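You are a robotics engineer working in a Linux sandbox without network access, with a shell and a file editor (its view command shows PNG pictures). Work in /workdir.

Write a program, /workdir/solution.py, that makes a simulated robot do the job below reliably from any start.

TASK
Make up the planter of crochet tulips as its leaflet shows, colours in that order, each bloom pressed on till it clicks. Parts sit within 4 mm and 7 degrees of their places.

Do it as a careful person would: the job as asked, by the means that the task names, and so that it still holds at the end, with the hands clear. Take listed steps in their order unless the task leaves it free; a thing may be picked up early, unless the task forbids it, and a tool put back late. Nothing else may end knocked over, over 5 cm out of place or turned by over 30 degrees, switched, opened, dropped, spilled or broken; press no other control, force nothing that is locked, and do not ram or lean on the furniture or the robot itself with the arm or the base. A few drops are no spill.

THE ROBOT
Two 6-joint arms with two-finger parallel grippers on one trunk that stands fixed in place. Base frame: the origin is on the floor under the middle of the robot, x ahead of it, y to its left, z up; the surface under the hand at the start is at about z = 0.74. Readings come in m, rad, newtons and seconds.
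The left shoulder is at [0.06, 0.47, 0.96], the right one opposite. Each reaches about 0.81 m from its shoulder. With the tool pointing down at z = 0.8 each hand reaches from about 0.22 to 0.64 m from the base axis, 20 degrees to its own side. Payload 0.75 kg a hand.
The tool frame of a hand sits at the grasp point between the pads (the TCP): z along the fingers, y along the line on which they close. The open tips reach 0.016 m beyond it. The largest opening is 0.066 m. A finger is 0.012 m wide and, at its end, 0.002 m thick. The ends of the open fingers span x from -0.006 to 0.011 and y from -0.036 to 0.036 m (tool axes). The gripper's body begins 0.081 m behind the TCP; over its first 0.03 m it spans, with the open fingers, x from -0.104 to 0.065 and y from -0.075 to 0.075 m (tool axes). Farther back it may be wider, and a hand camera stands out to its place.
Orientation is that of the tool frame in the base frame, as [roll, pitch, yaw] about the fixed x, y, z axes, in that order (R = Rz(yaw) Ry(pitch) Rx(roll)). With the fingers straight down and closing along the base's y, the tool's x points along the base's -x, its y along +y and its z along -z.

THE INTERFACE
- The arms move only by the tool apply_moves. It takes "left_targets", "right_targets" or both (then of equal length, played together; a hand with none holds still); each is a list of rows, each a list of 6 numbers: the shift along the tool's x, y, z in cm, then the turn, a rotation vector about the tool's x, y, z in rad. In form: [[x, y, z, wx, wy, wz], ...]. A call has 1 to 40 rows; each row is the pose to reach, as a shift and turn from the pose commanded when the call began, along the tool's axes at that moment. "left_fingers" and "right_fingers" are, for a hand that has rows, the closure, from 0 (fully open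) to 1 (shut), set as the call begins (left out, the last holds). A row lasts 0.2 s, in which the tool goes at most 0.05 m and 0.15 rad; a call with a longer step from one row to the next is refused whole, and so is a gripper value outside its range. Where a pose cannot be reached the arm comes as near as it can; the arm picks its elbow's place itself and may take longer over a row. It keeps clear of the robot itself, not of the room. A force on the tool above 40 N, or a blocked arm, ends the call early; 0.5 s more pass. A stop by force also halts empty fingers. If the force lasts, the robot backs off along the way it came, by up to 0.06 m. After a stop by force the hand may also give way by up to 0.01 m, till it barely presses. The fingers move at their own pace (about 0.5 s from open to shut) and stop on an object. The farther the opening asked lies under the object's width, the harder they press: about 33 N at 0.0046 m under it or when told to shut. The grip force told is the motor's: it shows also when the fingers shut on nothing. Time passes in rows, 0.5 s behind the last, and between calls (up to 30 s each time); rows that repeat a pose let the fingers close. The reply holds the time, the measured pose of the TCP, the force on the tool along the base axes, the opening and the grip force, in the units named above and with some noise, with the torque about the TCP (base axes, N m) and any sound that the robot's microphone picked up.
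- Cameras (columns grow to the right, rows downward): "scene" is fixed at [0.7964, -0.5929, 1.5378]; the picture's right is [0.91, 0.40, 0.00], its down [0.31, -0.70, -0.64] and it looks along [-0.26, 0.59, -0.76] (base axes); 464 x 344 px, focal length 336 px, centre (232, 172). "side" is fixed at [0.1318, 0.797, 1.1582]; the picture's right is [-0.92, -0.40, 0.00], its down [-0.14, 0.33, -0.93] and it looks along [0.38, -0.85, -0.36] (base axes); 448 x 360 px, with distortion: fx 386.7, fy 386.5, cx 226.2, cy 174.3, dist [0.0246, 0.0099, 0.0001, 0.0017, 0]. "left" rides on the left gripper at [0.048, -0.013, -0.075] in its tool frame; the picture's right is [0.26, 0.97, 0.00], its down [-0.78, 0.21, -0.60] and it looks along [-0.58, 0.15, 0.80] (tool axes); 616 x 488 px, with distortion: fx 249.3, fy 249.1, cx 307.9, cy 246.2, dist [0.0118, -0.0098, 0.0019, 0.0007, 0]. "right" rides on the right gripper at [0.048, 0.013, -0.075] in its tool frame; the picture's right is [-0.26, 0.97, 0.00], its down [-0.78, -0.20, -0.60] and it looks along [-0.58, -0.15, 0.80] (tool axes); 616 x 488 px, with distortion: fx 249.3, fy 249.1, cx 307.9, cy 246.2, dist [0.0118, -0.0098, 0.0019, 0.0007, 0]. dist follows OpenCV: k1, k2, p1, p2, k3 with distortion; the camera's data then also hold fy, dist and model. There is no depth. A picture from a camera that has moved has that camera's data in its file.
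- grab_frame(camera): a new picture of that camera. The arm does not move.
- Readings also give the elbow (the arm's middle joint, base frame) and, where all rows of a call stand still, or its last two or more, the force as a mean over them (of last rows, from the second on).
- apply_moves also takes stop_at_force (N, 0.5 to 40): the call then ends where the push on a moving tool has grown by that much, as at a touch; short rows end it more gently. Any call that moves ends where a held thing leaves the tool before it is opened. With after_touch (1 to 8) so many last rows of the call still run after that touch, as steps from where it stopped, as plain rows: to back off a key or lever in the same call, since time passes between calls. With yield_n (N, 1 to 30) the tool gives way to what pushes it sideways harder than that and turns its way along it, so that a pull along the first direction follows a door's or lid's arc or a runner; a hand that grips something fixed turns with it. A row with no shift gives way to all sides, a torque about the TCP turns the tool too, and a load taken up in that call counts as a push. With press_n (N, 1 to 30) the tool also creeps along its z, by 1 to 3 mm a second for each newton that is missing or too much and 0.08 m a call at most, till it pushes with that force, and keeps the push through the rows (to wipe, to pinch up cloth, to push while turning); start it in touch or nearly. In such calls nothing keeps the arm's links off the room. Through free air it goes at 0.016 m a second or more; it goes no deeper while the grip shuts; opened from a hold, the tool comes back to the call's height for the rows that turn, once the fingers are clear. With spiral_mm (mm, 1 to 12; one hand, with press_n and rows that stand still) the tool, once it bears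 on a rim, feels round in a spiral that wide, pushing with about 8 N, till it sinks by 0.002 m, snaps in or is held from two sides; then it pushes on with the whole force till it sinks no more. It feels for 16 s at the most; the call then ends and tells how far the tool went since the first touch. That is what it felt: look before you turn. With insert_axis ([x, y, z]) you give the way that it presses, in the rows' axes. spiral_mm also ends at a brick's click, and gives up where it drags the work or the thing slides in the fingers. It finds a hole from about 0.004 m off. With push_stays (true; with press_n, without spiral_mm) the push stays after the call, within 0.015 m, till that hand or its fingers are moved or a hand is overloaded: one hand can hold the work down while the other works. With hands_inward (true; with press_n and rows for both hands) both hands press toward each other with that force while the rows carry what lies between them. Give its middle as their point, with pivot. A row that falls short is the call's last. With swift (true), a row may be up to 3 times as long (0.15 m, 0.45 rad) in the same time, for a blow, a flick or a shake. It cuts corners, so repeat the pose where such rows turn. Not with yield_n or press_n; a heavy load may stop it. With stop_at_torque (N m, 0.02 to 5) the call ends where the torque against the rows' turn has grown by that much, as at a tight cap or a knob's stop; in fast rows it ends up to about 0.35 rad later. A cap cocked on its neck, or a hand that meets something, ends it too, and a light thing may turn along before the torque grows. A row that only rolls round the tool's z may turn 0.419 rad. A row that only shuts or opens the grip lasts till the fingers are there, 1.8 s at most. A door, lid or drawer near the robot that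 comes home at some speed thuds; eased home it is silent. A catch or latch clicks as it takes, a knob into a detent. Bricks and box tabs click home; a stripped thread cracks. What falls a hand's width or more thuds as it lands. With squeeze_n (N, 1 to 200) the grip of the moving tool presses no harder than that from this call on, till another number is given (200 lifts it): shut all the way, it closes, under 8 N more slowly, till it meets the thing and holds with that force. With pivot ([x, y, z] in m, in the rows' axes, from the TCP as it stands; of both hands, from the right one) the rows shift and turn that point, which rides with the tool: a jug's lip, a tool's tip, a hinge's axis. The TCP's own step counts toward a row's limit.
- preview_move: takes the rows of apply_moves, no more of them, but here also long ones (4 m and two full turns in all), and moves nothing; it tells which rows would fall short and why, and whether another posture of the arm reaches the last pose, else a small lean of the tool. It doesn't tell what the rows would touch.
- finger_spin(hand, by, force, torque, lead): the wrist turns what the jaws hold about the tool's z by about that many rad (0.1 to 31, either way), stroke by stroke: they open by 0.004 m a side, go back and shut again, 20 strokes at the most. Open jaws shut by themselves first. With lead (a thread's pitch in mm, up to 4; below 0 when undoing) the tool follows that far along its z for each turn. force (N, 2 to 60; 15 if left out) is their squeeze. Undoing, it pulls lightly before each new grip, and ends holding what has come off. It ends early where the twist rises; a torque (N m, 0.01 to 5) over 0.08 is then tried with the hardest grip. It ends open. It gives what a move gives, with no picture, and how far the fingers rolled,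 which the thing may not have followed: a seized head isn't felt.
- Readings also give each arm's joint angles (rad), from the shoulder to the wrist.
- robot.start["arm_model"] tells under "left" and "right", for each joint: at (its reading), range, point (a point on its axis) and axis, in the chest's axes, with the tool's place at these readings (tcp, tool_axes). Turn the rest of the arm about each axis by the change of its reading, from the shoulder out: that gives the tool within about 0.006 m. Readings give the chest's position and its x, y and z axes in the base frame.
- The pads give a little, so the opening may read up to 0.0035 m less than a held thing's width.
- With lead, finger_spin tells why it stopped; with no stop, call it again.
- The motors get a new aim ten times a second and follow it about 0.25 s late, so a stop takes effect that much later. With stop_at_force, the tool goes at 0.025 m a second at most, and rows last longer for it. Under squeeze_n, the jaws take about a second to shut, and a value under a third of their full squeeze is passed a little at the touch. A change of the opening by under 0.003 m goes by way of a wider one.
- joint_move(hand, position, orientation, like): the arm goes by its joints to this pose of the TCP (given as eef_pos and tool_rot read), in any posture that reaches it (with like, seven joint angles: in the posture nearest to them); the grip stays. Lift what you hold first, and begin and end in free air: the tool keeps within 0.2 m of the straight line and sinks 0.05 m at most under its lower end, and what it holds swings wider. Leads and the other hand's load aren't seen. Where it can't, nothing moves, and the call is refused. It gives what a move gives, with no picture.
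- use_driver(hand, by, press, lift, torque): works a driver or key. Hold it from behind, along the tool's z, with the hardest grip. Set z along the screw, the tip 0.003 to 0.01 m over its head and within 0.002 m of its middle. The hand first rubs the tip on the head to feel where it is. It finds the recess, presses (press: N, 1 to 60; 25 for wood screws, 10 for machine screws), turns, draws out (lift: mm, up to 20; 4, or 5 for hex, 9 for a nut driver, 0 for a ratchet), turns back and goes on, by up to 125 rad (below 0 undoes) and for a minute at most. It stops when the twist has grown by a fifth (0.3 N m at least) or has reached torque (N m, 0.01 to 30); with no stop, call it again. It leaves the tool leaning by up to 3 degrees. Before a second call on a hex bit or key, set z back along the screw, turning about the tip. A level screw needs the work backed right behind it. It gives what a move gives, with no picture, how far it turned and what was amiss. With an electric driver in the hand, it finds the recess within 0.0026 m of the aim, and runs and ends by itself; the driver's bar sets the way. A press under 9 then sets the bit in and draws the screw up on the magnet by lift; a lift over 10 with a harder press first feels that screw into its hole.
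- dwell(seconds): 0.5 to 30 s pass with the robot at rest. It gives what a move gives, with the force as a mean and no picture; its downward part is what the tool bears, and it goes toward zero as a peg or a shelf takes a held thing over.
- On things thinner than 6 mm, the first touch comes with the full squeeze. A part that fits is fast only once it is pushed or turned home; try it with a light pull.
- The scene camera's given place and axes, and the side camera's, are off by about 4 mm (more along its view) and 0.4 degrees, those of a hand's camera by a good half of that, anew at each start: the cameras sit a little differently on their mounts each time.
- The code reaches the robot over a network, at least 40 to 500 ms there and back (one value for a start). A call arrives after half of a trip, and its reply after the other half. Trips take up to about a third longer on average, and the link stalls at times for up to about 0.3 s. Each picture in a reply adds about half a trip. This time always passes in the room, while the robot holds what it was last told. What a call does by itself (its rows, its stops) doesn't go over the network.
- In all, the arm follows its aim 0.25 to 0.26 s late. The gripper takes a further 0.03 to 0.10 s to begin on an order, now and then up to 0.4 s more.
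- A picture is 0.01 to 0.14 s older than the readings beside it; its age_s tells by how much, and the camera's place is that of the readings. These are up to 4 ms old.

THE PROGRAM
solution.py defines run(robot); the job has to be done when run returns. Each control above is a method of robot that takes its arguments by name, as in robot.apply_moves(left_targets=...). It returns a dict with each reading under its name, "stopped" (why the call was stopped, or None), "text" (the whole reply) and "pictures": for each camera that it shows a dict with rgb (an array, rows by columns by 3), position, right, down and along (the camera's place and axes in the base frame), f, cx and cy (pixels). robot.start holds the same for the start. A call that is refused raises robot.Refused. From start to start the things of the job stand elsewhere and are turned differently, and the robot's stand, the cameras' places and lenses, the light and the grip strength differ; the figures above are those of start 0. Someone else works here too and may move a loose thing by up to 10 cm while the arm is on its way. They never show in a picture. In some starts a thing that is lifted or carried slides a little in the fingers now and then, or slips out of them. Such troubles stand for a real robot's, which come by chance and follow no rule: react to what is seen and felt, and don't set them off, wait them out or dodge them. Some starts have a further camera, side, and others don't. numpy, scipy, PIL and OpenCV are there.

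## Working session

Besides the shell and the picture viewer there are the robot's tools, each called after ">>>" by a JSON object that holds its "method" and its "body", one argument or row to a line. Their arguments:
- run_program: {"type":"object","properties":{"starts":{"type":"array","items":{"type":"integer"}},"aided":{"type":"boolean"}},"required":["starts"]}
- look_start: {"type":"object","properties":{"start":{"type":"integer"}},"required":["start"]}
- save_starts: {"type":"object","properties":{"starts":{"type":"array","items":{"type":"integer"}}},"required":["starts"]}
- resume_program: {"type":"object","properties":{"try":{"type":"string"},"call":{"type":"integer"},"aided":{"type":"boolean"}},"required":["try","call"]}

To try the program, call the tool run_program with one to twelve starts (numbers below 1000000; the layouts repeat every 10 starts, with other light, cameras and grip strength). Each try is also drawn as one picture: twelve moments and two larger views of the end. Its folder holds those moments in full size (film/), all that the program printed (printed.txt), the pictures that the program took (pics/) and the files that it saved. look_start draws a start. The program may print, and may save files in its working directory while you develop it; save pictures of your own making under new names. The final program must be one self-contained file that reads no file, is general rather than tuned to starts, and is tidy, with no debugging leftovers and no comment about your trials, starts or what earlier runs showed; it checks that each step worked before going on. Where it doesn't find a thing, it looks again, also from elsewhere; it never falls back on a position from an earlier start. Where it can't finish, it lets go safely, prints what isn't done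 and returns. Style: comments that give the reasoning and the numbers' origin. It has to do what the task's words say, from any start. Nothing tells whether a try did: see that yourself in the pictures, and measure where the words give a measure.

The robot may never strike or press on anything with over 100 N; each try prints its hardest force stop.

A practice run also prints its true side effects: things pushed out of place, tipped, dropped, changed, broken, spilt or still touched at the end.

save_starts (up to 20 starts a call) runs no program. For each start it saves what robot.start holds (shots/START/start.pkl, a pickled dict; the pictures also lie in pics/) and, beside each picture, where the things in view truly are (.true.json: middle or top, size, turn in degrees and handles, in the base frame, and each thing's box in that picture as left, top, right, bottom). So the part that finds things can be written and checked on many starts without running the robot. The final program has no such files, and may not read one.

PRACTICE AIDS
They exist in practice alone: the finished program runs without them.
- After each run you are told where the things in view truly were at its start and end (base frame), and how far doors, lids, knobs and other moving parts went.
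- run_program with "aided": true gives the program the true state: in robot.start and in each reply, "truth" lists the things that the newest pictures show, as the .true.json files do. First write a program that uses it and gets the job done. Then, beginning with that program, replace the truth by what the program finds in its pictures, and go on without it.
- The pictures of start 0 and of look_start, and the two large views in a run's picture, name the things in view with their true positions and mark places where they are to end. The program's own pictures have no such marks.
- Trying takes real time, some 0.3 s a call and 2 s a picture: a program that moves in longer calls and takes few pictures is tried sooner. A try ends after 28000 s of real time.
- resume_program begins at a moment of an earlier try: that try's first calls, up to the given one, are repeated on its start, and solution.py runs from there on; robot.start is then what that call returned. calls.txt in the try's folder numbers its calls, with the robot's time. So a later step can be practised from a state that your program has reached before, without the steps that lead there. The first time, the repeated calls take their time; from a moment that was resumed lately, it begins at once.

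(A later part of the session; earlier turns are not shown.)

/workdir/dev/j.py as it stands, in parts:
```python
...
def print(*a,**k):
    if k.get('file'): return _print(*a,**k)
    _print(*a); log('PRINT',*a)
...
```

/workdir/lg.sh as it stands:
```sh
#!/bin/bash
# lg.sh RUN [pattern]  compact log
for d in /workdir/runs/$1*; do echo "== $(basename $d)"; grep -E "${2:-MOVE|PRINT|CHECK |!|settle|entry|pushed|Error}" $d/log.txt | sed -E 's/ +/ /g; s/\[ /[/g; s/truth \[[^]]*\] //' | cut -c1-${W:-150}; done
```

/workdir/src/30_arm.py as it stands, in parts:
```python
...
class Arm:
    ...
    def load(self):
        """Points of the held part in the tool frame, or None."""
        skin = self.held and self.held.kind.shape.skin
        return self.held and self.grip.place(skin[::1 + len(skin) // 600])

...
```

```bash
cd /workdir && W=185 ./lg.sh 044_start2 'MOVE|PRINT|SITE|!|CHECK|pushed' | grep -v CHECKPOINT | head -110
```

```text
== 044_start2
[66 148s] PRINT The leaflet shows, from the left: red, yellow, purple, white, pink
[66 148s] SITE [38. 4. 74.] 177.13308970302327 True
[66 148s] MOVE pad right 2.8 from [44.5 -6.6] rest [39.5 -13. ] h-1 t10 at [0. 0. 42.]
[82 210s] MOVE red bloom left 4.2 from [59.4 6.9] rest [37.4 36.7] h37 t35 at [0. 0. 24.]
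[104 264s] MOVE drag left [38. 4. 74.]
[117 298s] MOVE pad right 1.3 from [39.3 -13.1] slot 0 [38.6 4.8] h-2 t45 at [0. 0. 49.]
[149 369s] pushed [0.8 0.1 7.2] F None
[153 376s] CHECK 0 pad True True [0.5 0.9 -1.5] [0.1 0.1 0.1] d[-2.9 -8.1 0.5] yaw-3.0 tilt0 z[0.748, 0.8]
[154 383s] MOVE stem left 0.0 from [45. 27.3] slot 5 [46.2 5.4] h-107 t45 at [0. 0. 54.]
[185 452s] pushed [0.5 0.3 0.7] F None
[189 459s] CHECK 5 stem True True [1.3 -0.4 0. ] [-1.3 0.6 -0. ] d[-3.6 -6.9 0.7] yaw103.0 tilt1 z[0.776, 0.911]
[190 466s] MOVE stem left 0.4 from [49.2 27.5] slot 4 [41.2 3.8] h-1 t38 at [0. 0. 70.]
[223 532s] pushed [0.8 -0.6 0.2] F None
[227 538s] CHECK 4 stem True True [0.1 -0.5 0. ] [-0.3 -0.1 0. ] d[-2.3 -6.4 -0.8] yaw-123.0 tilt0 z[0.764, 0.899]
[228 545s] MOVE stem left 0.4 from [53.3 27.7] slot 3 [36.2 5.6] h-107 t38 at [0. 0. 70.]
[260 612s] pushed [0.9 4.2 1.4] F None
[264 618s] CHECK 3 stem True True [0.2 1.7 0. ] [-0.4 0.2 0. ] d[-3.8 -6.1 -0.1] yaw144.0 tilt0 z[0.764, 0.899]
[265 626s] MOVE stem left 0.0 from [57.5 28. ] slot 2 [31.3 4.2] h-17 t38 at [0. 0. 54.]
[305 708s] pushed [-0.9 0.3 0.4] F None
[309 714s] CHECK 2 stem True True [-0.2 0.2 0. ] [0.2 -0.1 -0. ] d[-2.2 -5.1 -0.9] yaw-135.0 tilt0 z[0.776, 0.911]
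[310 722s] MOVE stem left 0.5 from [61.7 28.2] slot 1 [26.2 6.1] h-108 t45 at [0. 0. 70.]
[347 802s] pushed [-0.3 0.7 -0.3] F None
[351 808s] CHECK 1 stem True True [0. 0.4 0. ] [0.4 -0.3 -0. ] d[-4.5 -6. -0.7] yaw143.0 tilt0 z[0.754, 0.889]
[352 816s] MOVE leaf pair left 2.1 from [48.2 36.9] slot 7 [31.2 4.3] h-93 t36 at [-0. 0. 17.]
[385 887s] pushed [-0.1 -3.1 1.5] F None
[389 894s] CHECK 7 leaf pair True True [-2. -1.9 1.9] [0.3 -0.2 0.2] d[-2.9 -6.3 -2. ] yaw-3.0 tilt0 z[0.8, 0.872]
[390 900s] MOVE leaf pair left 2.4 from [61.3 41.1] slot 9 [41.2 3.7] h-93 t52 at [0. 0. 17.]
[420 963s] pushed [1.3 -1. 1.6] F None
[424 970s] CHECK 9 leaf pair True False [0.2 1.5 1.5] [-0.1 0. -5.6] d[-4.1 -7.3 -1.3] yaw171.0 tilt0 z[0.8, 0.872]
[425 976s] MOVE adjust leaf pair
[443 1010s] pushed [2. 1.1 1.9] F None
[447 1016s] CHECK 9 leaf pair True True [1.4 0.4 2.7] [0.2 0.1 0.3] d[-2.3 -5.1 -2.5] yaw176.0 tilt0 z[0.8, 0.872]
[447 1016s] MOVE leaf pair left 3.5 from [23.4 22.4] slot 6 [26.3 6.2] h-92 t25 at [-0. 0. 17.]
[479 1090s] pushed [0.8 -2.6 1.4] F None
[483 1096s] CHECK 6 leaf pair True True [0.9 -1.8 2.3] [-0.1 0.2 -0.5] d[-3. -6.4 -2.5] yaw-5.0 tilt0 z[0.8, 0.872]
[484 1103s] MOVE leaf pair left 5.4 from [76.2 48.6] rest [65.7 48.6] h-57 t49 at [2.5 17.5 46. ]
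[505 1150s] MOVE leaf pair left 2.0 from [65.8 48.6] slot 8 [36.3 5.8] h-94 t25 at [-0. 0. 17.]
[537 1215s] pushed [0.8 -1.3 1.4] F None
[541 1221s] CHECK 8 leaf pair True True [1.6 0.5 2.1] [-0.5 0.2 2.6] d[-3.6 -5.4 -1.9] yaw-1.0 tilt0 z[0.8, 0.872]
[542 1228s] MOVE leaf pair left 5.5 from [66.5 16.2] rest [64.1 16.9] h19 t49 at [-2.5 17.5 46. ]
[563 1273s] MOVE leaf pair left 2.0 from [64.4 16.5] slot 10 [46.4 5.1] h-94 t36 at [-0. 0. 17.]
[598 1340s] pushed [0.1 0.4 1.9] F None
[602 1346s] CHECK 10 leaf pair True True [-0.5 2. 2. ] [0.2 -0. 1.1] d[-3.2 -6.9 -1.5] yaw-3.0 tilt0 z[0.8, 0.872]
[603 1353s] MOVE red bloom left 0.0 from [37.3 36.6] slot 11 [26.3 6.1] h-123 t35 at [0. 0. 24.]
[623 1398s] ! apply_moves ['heard: snap']
[627 1405s] pushed [0.6 3.6 0.5] F [4.0, -3.0, 2.6]
[631 1410s] CHECK 11 red bloom True True [-0.8 -2.9 0.6] [1.5 -1.2 -0. ] d[-2.9 -4. -1.1] yaw76.0 tilt0 z[0.877, 0.917]
[632 1419s] MOVE yellow bloom right 0.6 from [68.1 -14.7] slot 12 [31. 4.3] h116 t45 at [0. 0. 24.]
[660 1487s] ! apply_moves ['heard: snap']
[664 1494s] pushed [2.1 7.2 1.5] F [-4.4, -5.6, -0.9]
[668 1499s] CHECK 12 yellow bloom True True [0.7 -4.6 1.1] [2.6 0. -0. ] d[-3.1 -4.2 -1.6] yaw-81.0 tilt1 z[0.899, 0.94]
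[669 1506s] MOVE purple bloom right 0.6 from [58.2 -25.1] slot 13 [36.3 5.8] h124 t56 at [0. 0. 28.]
[691 1553s] ! apply_moves ['heard: snap']
[694 1557s] pushed [1.5 -1.5 0.7] F [10.7, 8.4, -3.0]
[698 1562s] CHECK 13 purple bloom True True [1. -0.3 0.7] [0.4 0.8 -0. ] d[-2.4 -5.4 -0.9] yaw124.0 tilt1 z[0.887, 0.928]
[699 1568s] MOVE white bloom right 0.4 from [49.3 -29.5] slot 14 [41.1 3.8] h116 t52 at [0. 0. 24.]
[723 1629s] ! apply_moves ['heard: snap']
[727 1635s] pushed [-2.6 -1.4 1. ] F [-7.0, -5.2, 1.3]
[731 1640s] CHECK 14 white bloom True True [0.6 -0.7 1.4] [0.4 -0.2 -0. ] d[-49.7 13.8 -1.6] yaw124.0 tilt1 z[0.887, 0.928]
[732 1648s] MOVE pink bloom right 3.3 from [74.3 -21. ] slot 15 [46.4 5.3] h94 t56 at [0. 0. 28.]
[753 1692s] ! apply_moves ['heard: snap']
[757 1699s] pushed [1.5 -1.1 2. ] F [2.4, 3.6, 2.5]
[761 1704s] CHECK 15 pink bloom True True [0.2 0.1 1.9] [0.1 0.3 -0. ] d[-99.3 -1.4 -13.8] yaw123.0 tilt1 z[0.886, 0.928]
[762 1711s] MOVE toadstool left 1.3 from [71.1 36.6] slot 16 [51.1 3.2] h-108 t55 at [0. 0. 44.]
[793 1776s] pushed [-0. -0.7 2. ] F None
[797 1783s] CHECK 16 toadstool True True [0.1 0.3 1.7] [1.6 -0.7 0. ] d[-3.5 -7.9 -2.5] yaw39.0 tilt0 z[0.78, 0.839]
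[812 1830s] CHECK 0 pad False True [0.5 0.9 -1.5] [0.1 0.1 0.1] d[-4.3 -7.1 -0.1] yaw-4.0 tilt0 z[0.748, 0.8]
[812 1830s] CHECK 1 stem True True [0.1 1.3 0. ] [2.2 -0.6 0. ] d[-3.4 -5.2 -0.4] yaw144.0 tilt0 z[0.754, 0.889]
[812 1830s] CHECK 2 stem True True [-0.6 0.8 0. ] [4.7 0.8 -0. ] d[-3.4 -5.2 -0.3] yaw-139.0 tilt3 z[0.776, 0.911]
[812 1830s] CHECK 3 stem True True [-0.4 -0.1 0. ] [1.7 1.1 -0. ] d[-3.8 -6. 0.7] yaw132.0 tilt2 z[0.764, 0.899]
[812 1830s] CHECK 4 stem True True [-0.4 0. 0. ] [1.4 0.1 -0. ] d[-3.6 -5.6 -0.4] yaw-115.0 tilt0 z[0.764, 0.899]
[812 1830s] CHECK 5 stem True True [-0.5 -0.5 0. ] [0.7 -0.1 -0. ] d[-3.1 -7.2 -0.2] yaw104.0 tilt0 z[0.776, 0.911]
[812 1830s] CHECK 6 leaf pair True True [-0. -2.7 0.4] [0.6 0.7 -3.7] d[-4.5 -4.5 -0.3] yaw-6.0 tilt0 z[0.8, 0.872]
[812 1830s] CHECK 7 leaf pair True True [-0.4 -2.4 0.8] [0.8 0.1 -0.2] d[-3.8 -5. -0.8] yaw-4.0 tilt0 z[0.8, 0.872]
[812 1830s] CHECK 8 leaf pair True True [0. -0.7 0.9] [0.8 -0.1 1.7] d[-3.9 -4.8 -0.7] yaw-2.0 tilt0 z[0.8, 0.872]
[812 1830s] CHECK 9 leaf pair True True [-0.1 -1.3 1.3] [0.4 0.2 -0.2] d[-3.9 -5.7 -1.2] yaw176.0 tilt0 z[0.8, 0.872]
[812 1830s] CHECK 10 leaf pair True True [-1.8 -1.1 1.5] [0.5 0.3 -0.1] d[-3.1 -7.1 -1.2] yaw-4.0 tilt0 z[0.8, 0.872]
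[812 1830s] CHECK 11 red bloom True True [-0.9 -2.8 0.7] [1.1 -0.4 0. ] d[-3.1 -4. -1. ] yaw75.0 tilt0 z[0.877, 0.917]
[812 1830s] CHECK 12 yellow bloom True True [1.3 -7.3 0.6] [3.6 1.1 -0. ] d[-3.9 -5.1 -0.9] yaw-82.0 tilt3 z[0.898, 0.94]
[812 1830s] CHECK 13 purple bloom True True [1.9 -2.8 0.6] [1.1 1.5 -0. ] d[-3.5 -5.6 -0.7] yaw123.0 tilt2 z[0.886, 0.928]
[812 1830s] CHECK 14 white bloom True True [-0.4 -1.7 0.4] [1.1 -0.2 0. ] d[-49.5 12.1 -0.7] yaw123.0 tilt2 z[0.886, 0.928]
[812 1830s] CHECK 15 pink bloom True True [-0.7 -1.9 0.7] [0.7 0.2 -0. ] d[-100.3 -1.2 -12.7] yaw123.0 tilt2 z[0.886, 0.928]
[812 1830s] CHECK 16 toadstool True True [-0.9 -0.6 1.8] [1.1 0.3 -0. ] d[-3. -7.3 -2.6] yaw39.0 tilt0 z[0.78, 0.839]
[812 1830s] PRINT END done=17/17
```

```bash
cd /workdir && ls runs/044_start2 | head -50 | tr '\n' ' '; cat > /tmp/hist.py <<'E'
import pickle,sys,numpy as np
d=pickle.load(open('/workdir/runs/%s/views.pkl'%sys.argv[1],'rb'))
last={}
for v in d['views']:
    if v['call']<int(sys.argv[2]): continue
    for t in v['truth']:
        if any(k in t['name'] for k in sys.argv[3:]):
            key=t['name']; val=(tuple(t['centre']),t['tilt'])
            if last.get(key)!=val: print(v['call'],key,val,t['yaw'])
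            last[key]=val
E
python3 /tmp/hist.py 044_start2 600 bloom pad | head -80; python3 -c "
import pickle
d=pickle.load(open('/workdir/runs/044_start2/views.pkl','rb'))
for t in d['views'][-1]['truth']: print(t)
"
```

```text
calls.txt ck104.pkl ck117.pkl ck154.pkl ck190.pkl ck228.pkl ck265.pkl ck310.pkl ck352.pkl ck390.pkl ck425.pkl ck447.pkl ck484.pkl ck505.pkl ck542.pkl ck563.pkl ck603.pkl ck632.pkl ck66.pkl ck669.pkl ck699.pkl ck732.pkl ck762.pkl ck798.pkl ck82.pkl film film.png log.txt pics printed.txt solution.py views.pkl 601 soil pad ((0.385, 0.041, 0.774), 0) -3.0
601 tulip bloom ((0.375, 0.361, 0.76), 0) 118.0
601 tulip bloom ((0.677, -0.156, 0.76), 0) -151.0
601 tulip bloom ((0.576, -0.259, 0.76), 0) 87.0
602 tulip bloom ((0.375, 0.361, 0.76), 0) 118.0
602 tulip bloom ((0.677, -0.156, 0.76), 0) -151.0
602 tulip bloom ((0.576, -0.259, 0.76), 0) 87.0
607 tulip bloom ((0.375, 0.361, 0.76), 0) 118.0
607 tulip bloom ((0.677, -0.156, 0.76), 0) -151.0
607 tulip bloom ((0.576, -0.259, 0.76), 0) 87.0
612 tulip bloom ((0.375, 0.359, 0.79), 0) 118.0
612 tulip bloom ((0.677, -0.156, 0.76), 0) -151.0
612 tulip bloom ((0.576, -0.259, 0.76), 0) 87.0
615 tulip bloom ((0.259, 0.057, 0.925), 1) 75.0
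615 tulip bloom ((0.677, -0.156, 0.76), 0) -151.0
615 tulip bloom ((0.576, -0.259, 0.76), 0) 87.0
616 tulip bloom ((0.259, 0.057, 0.925), 1) 75.0
616 tulip bloom ((0.677, -0.156, 0.76), 0) -151.0
616 tulip bloom ((0.576, -0.259, 0.76), 0) 87.0
630 soil pad ((0.383, 0.041, 0.774), 0) -3.0
630 tulip bloom ((0.259, 0.055, 0.897), 0) 76.0
630 tulip bloom ((0.677, -0.156, 0.76), 0) -151.0
630 tulip bloom ((0.576, -0.259, 0.76), 0) 87.0
631 tulip bloom ((0.259, 0.055, 0.897), 0) 76.0
631 tulip bloom ((0.677, -0.156, 0.76), 0) -151.0
631 tulip bloom ((0.576, -0.259, 0.76), 0) 87.0
636 tulip bloom ((0.259, 0.055, 0.897), 0) 76.0
636 tulip bloom ((0.677, -0.156, 0.76), 0) -151.0
636 tulip bloom ((0.576, -0.259, 0.76), 0) 87.0
641 tulip bloom ((0.259, 0.055, 0.897), 0) 76.0
641 tulip bloom ((0.677, -0.155, 0.789), 0) -151.0
641 tulip bloom ((0.576, -0.259, 0.76), 0) 87.0
645 tulip bloom ((0.259, 0.055, 0.897), 0) 76.0
645 tulip bloom ((0.306, 0.04, 0.943), 1) -81.0
645 tulip bloom ((0.576, -0.259, 0.76), 0) 87.0
646 tulip bloom ((0.259, 0.055, 0.897), 0) 76.0
646 tulip bloom ((0.306, 0.04, 0.943), 1) -81.0
646 tulip bloom ((0.576, -0.259, 0.76), 0) 87.0
649 tulip bloom ((0.259, 0.055, 0.897), 0) 76.0
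649 tulip bloom ((0.308, 0.028, 0.944), 3) -81.0
649 tulip bloom ((0.576, -0.259, 0.76), 0) 87.0
650 tulip bloom ((0.259, 0.055, 0.897), 0) 76.0
650 tulip bloom ((0.308, 0.028, 0.945), 3) -81.0
650 tulip bloom ((0.576, -0.259, 0.76), 0) 87.0
667 soil pad ((0.384, 0.041, 0.774), 0) -3.0
667 tulip bloom ((0.259, 0.056, 0.897), 0) 75.0
667 tulip bloom ((0.31, 0.034, 0.919), 1) -81.0
667 tulip bloom ((0.576, -0.259, 0.76), 0) 87.0
668 tulip bloom ((0.259, 0.056, 0.897), 0) 75.0
668 tulip bloom ((0.31, 0.034, 0.919), 1) -81.0
668 tulip bloom ((0.576, -0.259, 0.76), 0) 87.0
673 tulip bloom ((0.259, 0.056, 0.897), 0) 75.0
673 tulip bloom ((0.31, 0.034, 0.919), 1) -81.0
673 tulip bloom ((0.576, -0.259, 0.76), 0) 87.0
680 tulip bloom ((0.259, 0.056, 0.897), 0) 75.0
680 tulip bloom ((0.31, 0.034, 0.919), 1) -81.0
680 tulip bloom ((0.575, -0.258, 0.79), 0) 88.0
683 tulip bloom ((0.259, 0.056, 0.897), 0) 75.0
683 tulip bloom ((0.31, 0.034, 0.919), 1) -81.0
683 tulip bloom ((0.36, 0.054, 0.934), 2) 125.0
684 tulip bloom ((0.259, 0.056, 0.897), 0) 75.0
684 tulip bloom ((0.31, 0.034, 0.919), 1) -81.0
684 tulip bloom ((0.36, 0.054, 0.934), 2) 125.0
697 soil pad ((0.384, 0.042, 0.774), 0) -3.0
697 tulip bloom ((0.259, 0.056, 0.897), 0) 75.0
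697 tulip bloom ((0.31, 0.033, 0.919), 2) -82.0
697 tulip bloom ((0.362, 0.051, 0.907), 1) 124.0
698 tulip bloom ((0.259, 0.056, 0.897), 0) 75.0
698 tulip bloom ((0.31, 0.033, 0.919), 2) -82.0
698 tulip bloom ((0.362, 0.051, 0.907), 1) 124.0
703 tulip bloom ((0.259, 0.056, 0.897), 0) 75.0
703 tulip bloom ((0.31, 0.033, 0.919), 2) -82.0
703 tulip bloom ((0.362, 0.051, 0.907), 1) 124.0
712 tulip bloom ((0.259, 0.056, 0.897), 0) 75.0
712 tulip bloom ((0.31, 0.033, 0.919), 2) -82.0
712 tulip bloom ((0.362, 0.051, 0.907), 1) 124.0
716 tulip bloom ((0.259, 0.056, 0.897), 0) 75.0
716 tulip bloom ((0.31, 0.033, 0.919), 2) -82.0
716 tulip bloom ((0.362, 0.051, 0.907), 1) 124.0
717 tulip bloom ((0.259, 0.056, 0.897), 0) 75.0
{'name': 'clay planter', 'centre': [0.384, 0.041, 0.763], 'size': [0.309, 0.077, 0.046], 'yaw': 177.0, 'tilt': 0, 'foot_top_z': [0.74, 0.786]}
{'name': 'soil pad', 'centre': [0.384, 0.04, 0.774], 'size': [0.29, 0.058, 0.052], 'yaw': -4.0, 'tilt': 0, 'foot_top_z': [0.748, 0.8]}
{'name': 'tulip stem', 'centre': [0.46, 0.043, 0.843], 'size': [0.007, 0.007, 0.135], 'yaw': 104.0, 'tilt': 0, 'foot_top_z': [0.776, 0.911]}
{'name': 'leaf pair', 'centre': [0.26, 0.055, 0.836], 'size': [0.024, 0.07, 0.072], 'yaw': -6.0, 'tilt': 0, 'foot_top_z': [0.8, 0.872]}
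{'name': 'tulip stem', 'centre': [0.409, 0.031, 0.831], 'size': [0.007, 0.007, 0.135], 'yaw': -115.0, 'tilt': 0, 'foot_top_z': [0.764, 0.899]}
{'name': 'leaf pair', 'centre': [0.409, 0.031, 0.836], 'size': [0.024, 0.07, 0.072], 'yaw': 176.0, 'tilt': 0, 'foot_top_z': [0.8, 0.872]}
{'name': 'tulip stem', 'centre': [0.361, 0.049, 0.832], 'size': [0.007, 0.007, 0.135], 'yaw': 132.0, 'tilt': 2, 'foot_top_z': [0.764, 0.899]}
{'name': 'leaf pair', 'centre': [0.459, 0.043, 0.836], 'size': [0.024, 0.07, 0.072], 'yaw': -4.0, 'tilt': 0, 'foot_top_z': [0.8, 0.872]}
{'name': 'tulip stem', 'centre': [0.31, 0.034, 0.843], 'size': [0.007, 0.007, 0.135], 'yaw': -139.0, 'tilt': 3, 'foot_top_z': [0.776, 0.911]}
{'name': 'leaf pair', 'centre': [0.309, 0.036, 0.836], 'size': [0.024, 0.07, 0.072], 'yaw': -4.0, 'tilt': 0, 'foot_top_z': [0.8, 0.872]}
{'name': 'tulip stem', 'centre': [0.26, 0.056, 0.821], 'size': [0.007, 0.007, 0.135], 'yaw': 144.0, 'tilt': 0, 'foot_top_z': [0.754, 0.889]}
{'name': 'leaf pair', 'centre': [0.36, 0.051, 0.836], 'size': [0.024, 0.07, 0.072], 'yaw': -2.0, 'tilt': 0, 'foot_top_z': [0.8, 0.872]}
{'name': 'crochet toadstool', 'centre': [0.509, 0.024, 0.809], 'size': [0.034, 0.034, 0.059], 'yaw': 39.0, 'tilt': 0, 'foot_top_z': [0.78, 0.839]}
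{'name': 'tulip bloom', 'centre': [0.26, 0.056, 0.897], 'size': [0.034, 0.034, 0.04], 'yaw': 75.0, 'tilt': 0, 'foot_top_z': [0.877, 0.917]}
{'name': 'tulip bloom', 'centre': [0.311, 0.031, 0.919], 'size': [0.034, 0.034, 0.04], 'yaw': -82.0, 'tilt': 3, 'foot_top_z': [0.898, 0.94]}
{'name': 'tulip bloom', 'centre': [0.363, 0.049, 0.907], 'size': [0.034, 0.034, 0.04], 'yaw': 123.0, 'tilt': 2, 'foot_top_z': [0.886, 0.928]}
```

```bash
cd /workdir && cat src/17_shapes.py src/40_fitting.py
```

```text
# ----------------------------------------------------------------------------
# Shapes of the parts and of the hand. Their sizes are in mm, taken from close-ups.
# ----------------------------------------------------------------------------

class Solid:
    """A body made of convex pieces, each given as (its materials, its corners in mm)."""

    def __init__(self, pieces, spacing=2.5 * MM):
        self.spacing = spacing
        self.hulls = [ConvexHull(np.array(corners, float) * MM) for _, corners in pieces]
        self.corners = np.vstack([hull.points[hull.vertices] for hull in self.hulls])
        self.middle = (self.corners.min(0) + self.corners.max(0)) / 2
        self.radius = length(self.corners - self.middle).max()
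        self.accepts = np.array([[name in names.split() for name in COLOUR] for names, _ in pieces])
        faces = [np.unique(hull.equations.round(6), axis=0) for hull in self.hulls]
        self.first = np.r_[0, np.cumsum([len(face) for face in faces])[:-1]]
        self.normals, self.offsets = np.vstack(faces)[:, :3], np.vstack(faces)[:, 3]
        self.flat = np.array([np.ptp(hull.points[:, 2]) < 0.5 * MM for hull in self.hulls])

    def gaps(self, points):
        """Distance of points from each piece: below 0 inside, a little short off corners."""
        return np.maximum.reduceat(points @ self.normals.T + self.offsets, self.first, axis=-1)

    def gap(self, points):
        return self.gaps(points).min(-1)

    def entries(self, eye, rays, swell=0.0):
        """How far along each ray from eye each piece is met (inf if it is missed)."""
        closing = -(rays @ self.normals.T)
        way = (eye @ self.normals.T + self.offsets - swell) / np.where(np.abs(closing) < 1e-9, 1e-9, closing)
        enter = np.maximum.reduceat(np.where(closing > -1e-9, way, -np.inf), self.first, axis=-1)
        leave = np.minimum.reduceat(np.where(closing > -1e-9, np.inf, way), self.first, axis=-1)
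        return np.where((enter < leave) & (leave > 0), enter, np.inf)

    @cached_property
    def creases(self):
        """Points along all edges: place, edge (one share of it), both faces' normals, piece."""
        found = []
        for piece, hull in enumerate(self.hulls):
            for i, neighbours in enumerate(hull.neighbors):
                for j in neighbours[neighbours > i]:
                    normals = hull.equations[[i, j], :3]
                    if length(normals[0] - normals[1]) > 1e-4:
                        a, b = hull.points[np.intersect1d(hull.simplices[i], hull.simplices[j])]
                        count = int(np.ceil(length(b - a) / self.spacing))
                        found += [(a + (b - a) * (k + 0.5) / count, (b - a) / count, normals, piece)
                                  for k in range(count)]
        return [np.array(column) for column in zip(*found)]

    def outline(self, eye):
        """The silhouette seen from eye: points, outward directions, lengths and pieces."""
        points, edges, normals, piece = self.creases
        facing = apply(normals, eye - points) > 0
        rim = (facing[:, 0] != facing[:, 1]) & self.accepts.any(1)[piece]
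        points, edges, normals, piece = points[rim], edges[rim], normals[rim], piece[rim]
        across = np.cross(edges, unit(points - eye))
        outward = unit(across) * np.sign((across * normals.sum(1)).sum(1))[:, None]
        rays = points + 0.7 * MM * outward - eye
        met = self.entries(eye, unit(rays))[:, ~self.flat].min(1, initial=np.inf)
        # A flat piece is a mark on the others: only what lies before it spoils its rim.
        free = np.where(self.flat[piece], met > length(rays) - 3 * MM, np.isinf(met))
        return points[free], outward[free], length(across[free]), piece[free]

    @cached_property
    def skin(self):
        """Points all over the surface, about 4 mm apart."""
        random = np.random.default_rng(0)
        points = [self.corners]
        for hull in self.hulls:
            for triangle in hull.points[hull.simplices]:
                longest = length(triangle - np.roll(triangle, 1, axis=0)).max()
                area = length(np.cross(*(triangle[1:] - triangle[0]))) / 2
                points.append(random.dirichlet([1] * 3, int(area / MM ** 2 / 2 + longest / MM)) @ triangle)
        points = np.vstack(points)
        points = points[self.gap(points) > -0.3 * MM]
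        return points[np.unique(np.floor(points / (4 * MM)), axis=0, return_index=True)[1]]


def lathe(*profile, at=(0, 0), sides=20):
    """Corners of a turned piece, from (radius, height) pairs."""
    angles = 2 * np.pi * np.arange(sides) / sides
    grown = 1 + (np.pi / sides) ** 2 / 6  # the polygon is as wide as the circle on average
    return [(at[0] + grown * r * np.cos(a), at[1] + grown * r * np.sin(a), z) for r, z in profile for a in angles]


def block(x, y, z):
    return list(itertools.product(x, y, z))


def slab(long, wide, z, bevel=0.0):
    """A block about the z axis, with its upright edges bevelled."""
    a, b = long / 2, wide / 2
    return block((-a, a), (bevel - b, b - bevel), z) + block((bevel - a, a - bevel), (-b, b), z)


def blades():
    """A leaf pair's two blades; each station is (outward, height, width)."""
    stations = [(9.4, 20, 12.5), (13.5, 36, 18.4), (21.6, 56, 16), (33.3, 71, 6)]
    return [[(x * w / 2, side * (y + thick), z) for y, z, w in pair for x in (-1, 1) for thick in (-1, 1)]
            for side in (-1, 1) for pair in zip(stations, stations[1:])]


HOLES = np.array([(125 - 50 * k, 8 * (-1) ** (k + 1), 52.5) for k in range(6)]) * MM
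# The holes differ in depth, as the tulips on the leaflet do in height: so much higher than the middle ones a stem stands.
STEM_RISES = np.array([-10, 12, 0, 0, 12]) * MM

PLANTER = Solid([("clay", slab(299, 67, (0,), 6) + slab(308.4, 76.5, (3.6, 44), 6) + slab(303.5, 71.5, (46,), 6))], 7 * MM)
EYELET_RINGS = [("wood", lathe((7.6, 52.3), (7.6, 52.5), at=hole / MM, sides=16)) for hole in HOLES]
EYELETS = Solid(EYELET_RINGS)  # all that shows well of the pad once it is in the planter
PAD = Solid([("soil dark", slab(286, 54, (0, 28))), ("soil dark", slab(289, 57.8, (28, 52)))] + EYELET_RINGS, 7 * MM)
RACK = Solid([("wood other soil dark white", slab(260, 50, (0, 30), 2))], 7 * MM)
STEM = Solid([("wood", lathe((1.75, 0), (3.25, 7), (3.25, 22), sides=12)),
              ("green", lathe((3.3, 22), (3.3, 121.5), sides=12)),
              ("", lathe((1.8, 121.5), (1.8, 135), sides=8))])
LEAVES = Solid([("green", corners)
                for corners in [lathe((12, 0), (12, 4.5)), lathe((9.2, 4.5), (9.2, 25))] + blades()])
TOADSTOOL = Solid([("wood", lathe((1.75, 0), (3.25, 7), (3.25, 20), sides=12)),
                   ("white", lathe((9.7, 20), (8.2, 39))),
                   ("red", lathe((15.3, 39), (16.8, 43), (15.1, 50), (8.6, 56), (2.7, 59)))])
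BLOOMS = {colour: Solid([(colour + " green", lathe((9.5, 0.7), (13.9, 5), (14.8, 7))),
                         (colour + " dark" * (colour == "white"),  # white yarn looks dark in the hand's shadow
                          lathe((14.8, 7), (16, 10), (16.9, 16), (17.2, 22), (16.5, 29), (15.4, 35), (14, 40)))])
          for colour in ("red", "yellow", "purple", "white", "pink")}

# The hand in the tool frame. FINGER is the one on the +y side with the jaws shut.
FINGER = Solid([("", block((-1, 10), (0, 2), (16, 8)) + block((-26, 27), (3, 29), (-45, -81)))])
HAND_BODY = Solid([("", block((42, 66), (-35, 35), (-100, -69))),  # the camera
                   ("", block((-38, 42), (-75, 75), (-100, -75))),  # the fingers' rail
                   ("", block((-104, -38), (-30, 30), (-135, -85))),  # the bracket on top
                   ("", block((-38, 38), (-40, 40), (-235, -100)))])  # motor and wrist


def hand_entry(tool, opening, eye, rays, swell=0.0, body=True):
    """How far along each ray from eye a hand is met (inf if it is missed)."""
    eye, rays = tool.local(eye), rays @ tool.R
    met = [FINGER.entries(eye * mirror - [0, opening / 2, 0], rays * mirror, swell)
           for mirror in np.array([[1, 1, 1], [1, -1, 1]])]
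    return np.concatenate(met + [HAND_BODY.entries(eye, rays, swell)] * body, axis=-1).min(-1)


# ----------------------------------------------------------------------------
# Measuring parts: their outlines are fitted to the colour edges in the pictures
# ----------------------------------------------------------------------------

@dataclass
class Guess:
    """Where a shape is thought to be, and by how much that may be off.

    spread holds the likely shifts along and turns about the axes of frame (by
    default the base's axes at the shape's origin). The parts in screens may hide
    some of the shape; those in rivals have its colour, and spoil its outline from behind too.
    """
    shape: Solid
    pose: Pose
    spread: np.ndarray
    frame: Pose = None
    screens: list = ()
    rivals: list = ()
    agreement: float = 0.0  # after a fit: the share of its outline that the pictures confirm
    shown: float = 0.0  # and how long the confirmed outline is, in all views together
    covariance: np.ndarray = None

    def __post_init__(self):
        self.frame = self.frame or Pose(self.pose.p, np.eye(3))

    def doubt(self, point):
        """After a fit: the standard error of a point of the shape, in the worst level direction."""
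        lever = self.frame.local(self.pose.place(point))
        J = (self.frame.R @ np.c_[np.eye(3), -cross_matrix(lever)])[:2]
        return np.sqrt(np.linalg.eigvalsh(J @ self.covariance @ J.T)[-1])


def spread(shift_mm, turn_degrees):
    return np.r_[np.broadcast_to(shift_mm, 3) * MM, np.broadcast_to(turn_degrees, 3) * DEG]


@dataclass
class Trace:
    """The part of an outline that no hand hides, and how far out its edge is seen (or nan)."""
    points: np.ndarray
    outward: np.ndarray
    span: np.ndarray
    piece: np.ndarray
    pixel: np.ndarray
    offset: np.ndarray


def trace(guess, view, reach, fine):
    """Look across the outline, up to reach each way, for where the piece's colour ends."""
    points, outward, span, piece = guess.shape.outline(guess.pose.local(view.pose.p))
    points, outward = guess.pose.place(points), outward @ guess.pose.R.T
    rays, usable = unit(points - view.pose.p), np.ones(len(points), bool)
    for part in guess.screens:
        usable &= part.met(view.pose.p, rays, 1.5 * MM) > (1 if part in guess.rivals else length(points - view.pose.p))
    points, outward, span, piece = points[usable], outward[usable], span[usable], piece[usable]
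    pixel, at = view.pixel_size(points), view.project(points)
    across = (view.project(points + 0.1 * MM * outward) - at) / (0.1 * MM)
    pace = np.maximum(reach / 10, 0.45 * pixel)
    ticks = np.arange(-14.5, 15)
    samples = at[:, None] + (pace[:, None] * ticks)[..., None] * across[:, None]
    labels = view.labels_at(samples)
    own, hidden = guess.shape.accepts[piece[:, None], labels], labels == COLOUR["hidden"]
    if (own & (labels == COLOUR["white"])).any():  # white yarn ends where brighter paper or wall begins
        brightness = view.colours_at(samples).sum(-1)
        own &= (labels != COLOUR["white"]) | (brightness < 1.3 * np.percentile(brightness[:, :10], 75, axis=1)[:, None])

    def windows(flags):
        return np.lib.stride_tricks.sliding_window_view(flags, 5, axis=1).mean(-1)

    places = ticks[5:-4] - 0.5
    drop = windows(own)[:, :-5] - windows(own)[:, 5:] - 2 * windows(hidden)[:, 5:]
    best = (drop - 0.02 * np.abs(places)).argmax(1)
    found = drop[np.arange(len(best)), best] > 0.5
    offset = np.where(found, places[best] * pace, np.nan)
    if fine and found.any():
        offset[found] = sharpen(view, at[found], across[found], offset[found])
    plain = found | ~hidden[:, 10:20].any(1)
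    return Trace(points[plain], outward[plain], span[plain], piece[plain], pixel[plain], offset[plain])


def sharpen(view, at, across, offset):
    """Place edges to a fraction of a pixel: add up how much of the inner colour lies across each."""
    ticks = np.linspace(-2.75, 2.75, 12)
    pixel = 1 / length(across)
    for _ in range(3):
        places = offset[:, None] + pixel[:, None] * ticks
        colours = view.colours_at(at[:, None] + places[..., None] * across[:, None])
        outer = colours[:, -2:].mean(1)
        contrast = colours[:, :2].mean(1) - outer
        share = apply(colours[:, 2:-2] - outer[:, None], contrast) / (length(contrast)[:, None] ** 2 + 1)
        offset = offset + pixel * np.clip((np.clip(share, -0.2, 1.2) - 0.5).sum(1) / 2, -1, 1)
    return np.where(length(contrast) > 12, offset, np.nan)


def fit(guesses, views, reach=8 * MM):
    """Move the guesses till their outlines lie on the edges in all views.

    Each view may turn by the 2 mrad that calibration leaves open. Shapes that are
    fitted together share that error, so it drops out of the way between them. Blur
    and shade may also swell each outline by 0.5 mm, so its size tells little of its distance.
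    """
    per_view = [2e-3] * 3 + [0.5 * MM] * len(guesses)
    scale = np.r_[np.concatenate([guess.spread for guess in guesses]), per_view * len(views)]
    starts, x = [guess.frame.inverse() @ guess.pose for guess in guesses], np.zeros(len(scale))
    reaches = list(reach * 0.7 ** np.arange(max(np.log(reach / (2 * MM)) / np.log(1 / 0.7), 1))) + [0] * 3
    for reach in reaches:
        normal, slope = np.diag(scale ** -2), -x / scale ** 2
        for k, guess in enumerate(guesses):
            seen = guess.shown = 0.0
            for j, view in enumerate(views):
                edge = trace(guess, view, max(reach, 2 * MM), fine=not reach)
                seen += edge.span.sum()
                found = np.isfinite(edge.offset)
                points, outward, span = edge.points[found], edge.outward[found], edge.span[found]
                facing = outward @ guess.frame.R
                J = np.c_[facing, np.cross(guess.frame.local(points) - x[6 * k:6 * k + 3], facing),
                          np.cross(points - view.pose.p, outward), np.ones(len(points))]
                first = 6 * len(guesses) + len(per_view) * j
                index = np.r_[6 * k:6 * k + 6, first:first + 3, first + 3 + k]
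                miss = edge.offset[found] - J[:, 6:] @ x[index[6:]]
                # An edge is good to half a pixel, and stitches make it 0.4 mm rough.
                noise = np.hypot(0.5 * edge.pixel[found], 0.4 * MM)
                weight = span / (4 * MM) / noise ** 2 / (1 + (miss / (1.5 * noise + reach / 2)) ** 2) ** 2
                normal[np.ix_(index, index)] += J.T * weight @ J
                slope[index] += J.T * weight @ miss
                guess.shown += span[np.abs(miss) < 2 * noise].sum()
            guess.agreement = guess.shown / (seen + 10 * MM)
        covariance = np.linalg.inv(normal)
        x += covariance @ slope
        for k, guess in enumerate(guesses):
            own = slice(6 * k, 6 * k + 6)
            guess.pose = guess.frame @ Pose(x[own][:3], turn(x[own][3:])) @ starts[k]
            guess.covariance = covariance[own, own]


def fit_widely(guesses, views, reach):
    """Like fit, but a guess that fits badly is also tried from starts that lie a few times its spread away."""
    firsts, random = [replace(guess, spread=2 * guess.spread) for guess in guesses], np.random.default_rng(0)
    fit(guesses, views, reach)
    moved = False
    for guess, first in zip(guesses, firsts):
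        best = guess
        for x in random.normal(size=(20, 6)) * 1.3 * first.spread:
            if best.agreement > 0.6:
                break
            other = replace(first, pose=first.frame @ Pose(x[:3], turn(x[3:])) @ first.frame.inverse() @ first.pose)
            fit([other], views, reach)
            if other.agreement > 0.5 and other.agreement * other.shown > 1.3 * best.agreement * best.shown:
                best, moved = other, True
        guess.pose = best.pose
    if moved:
        fit(guesses, views, 2 * MM)
```

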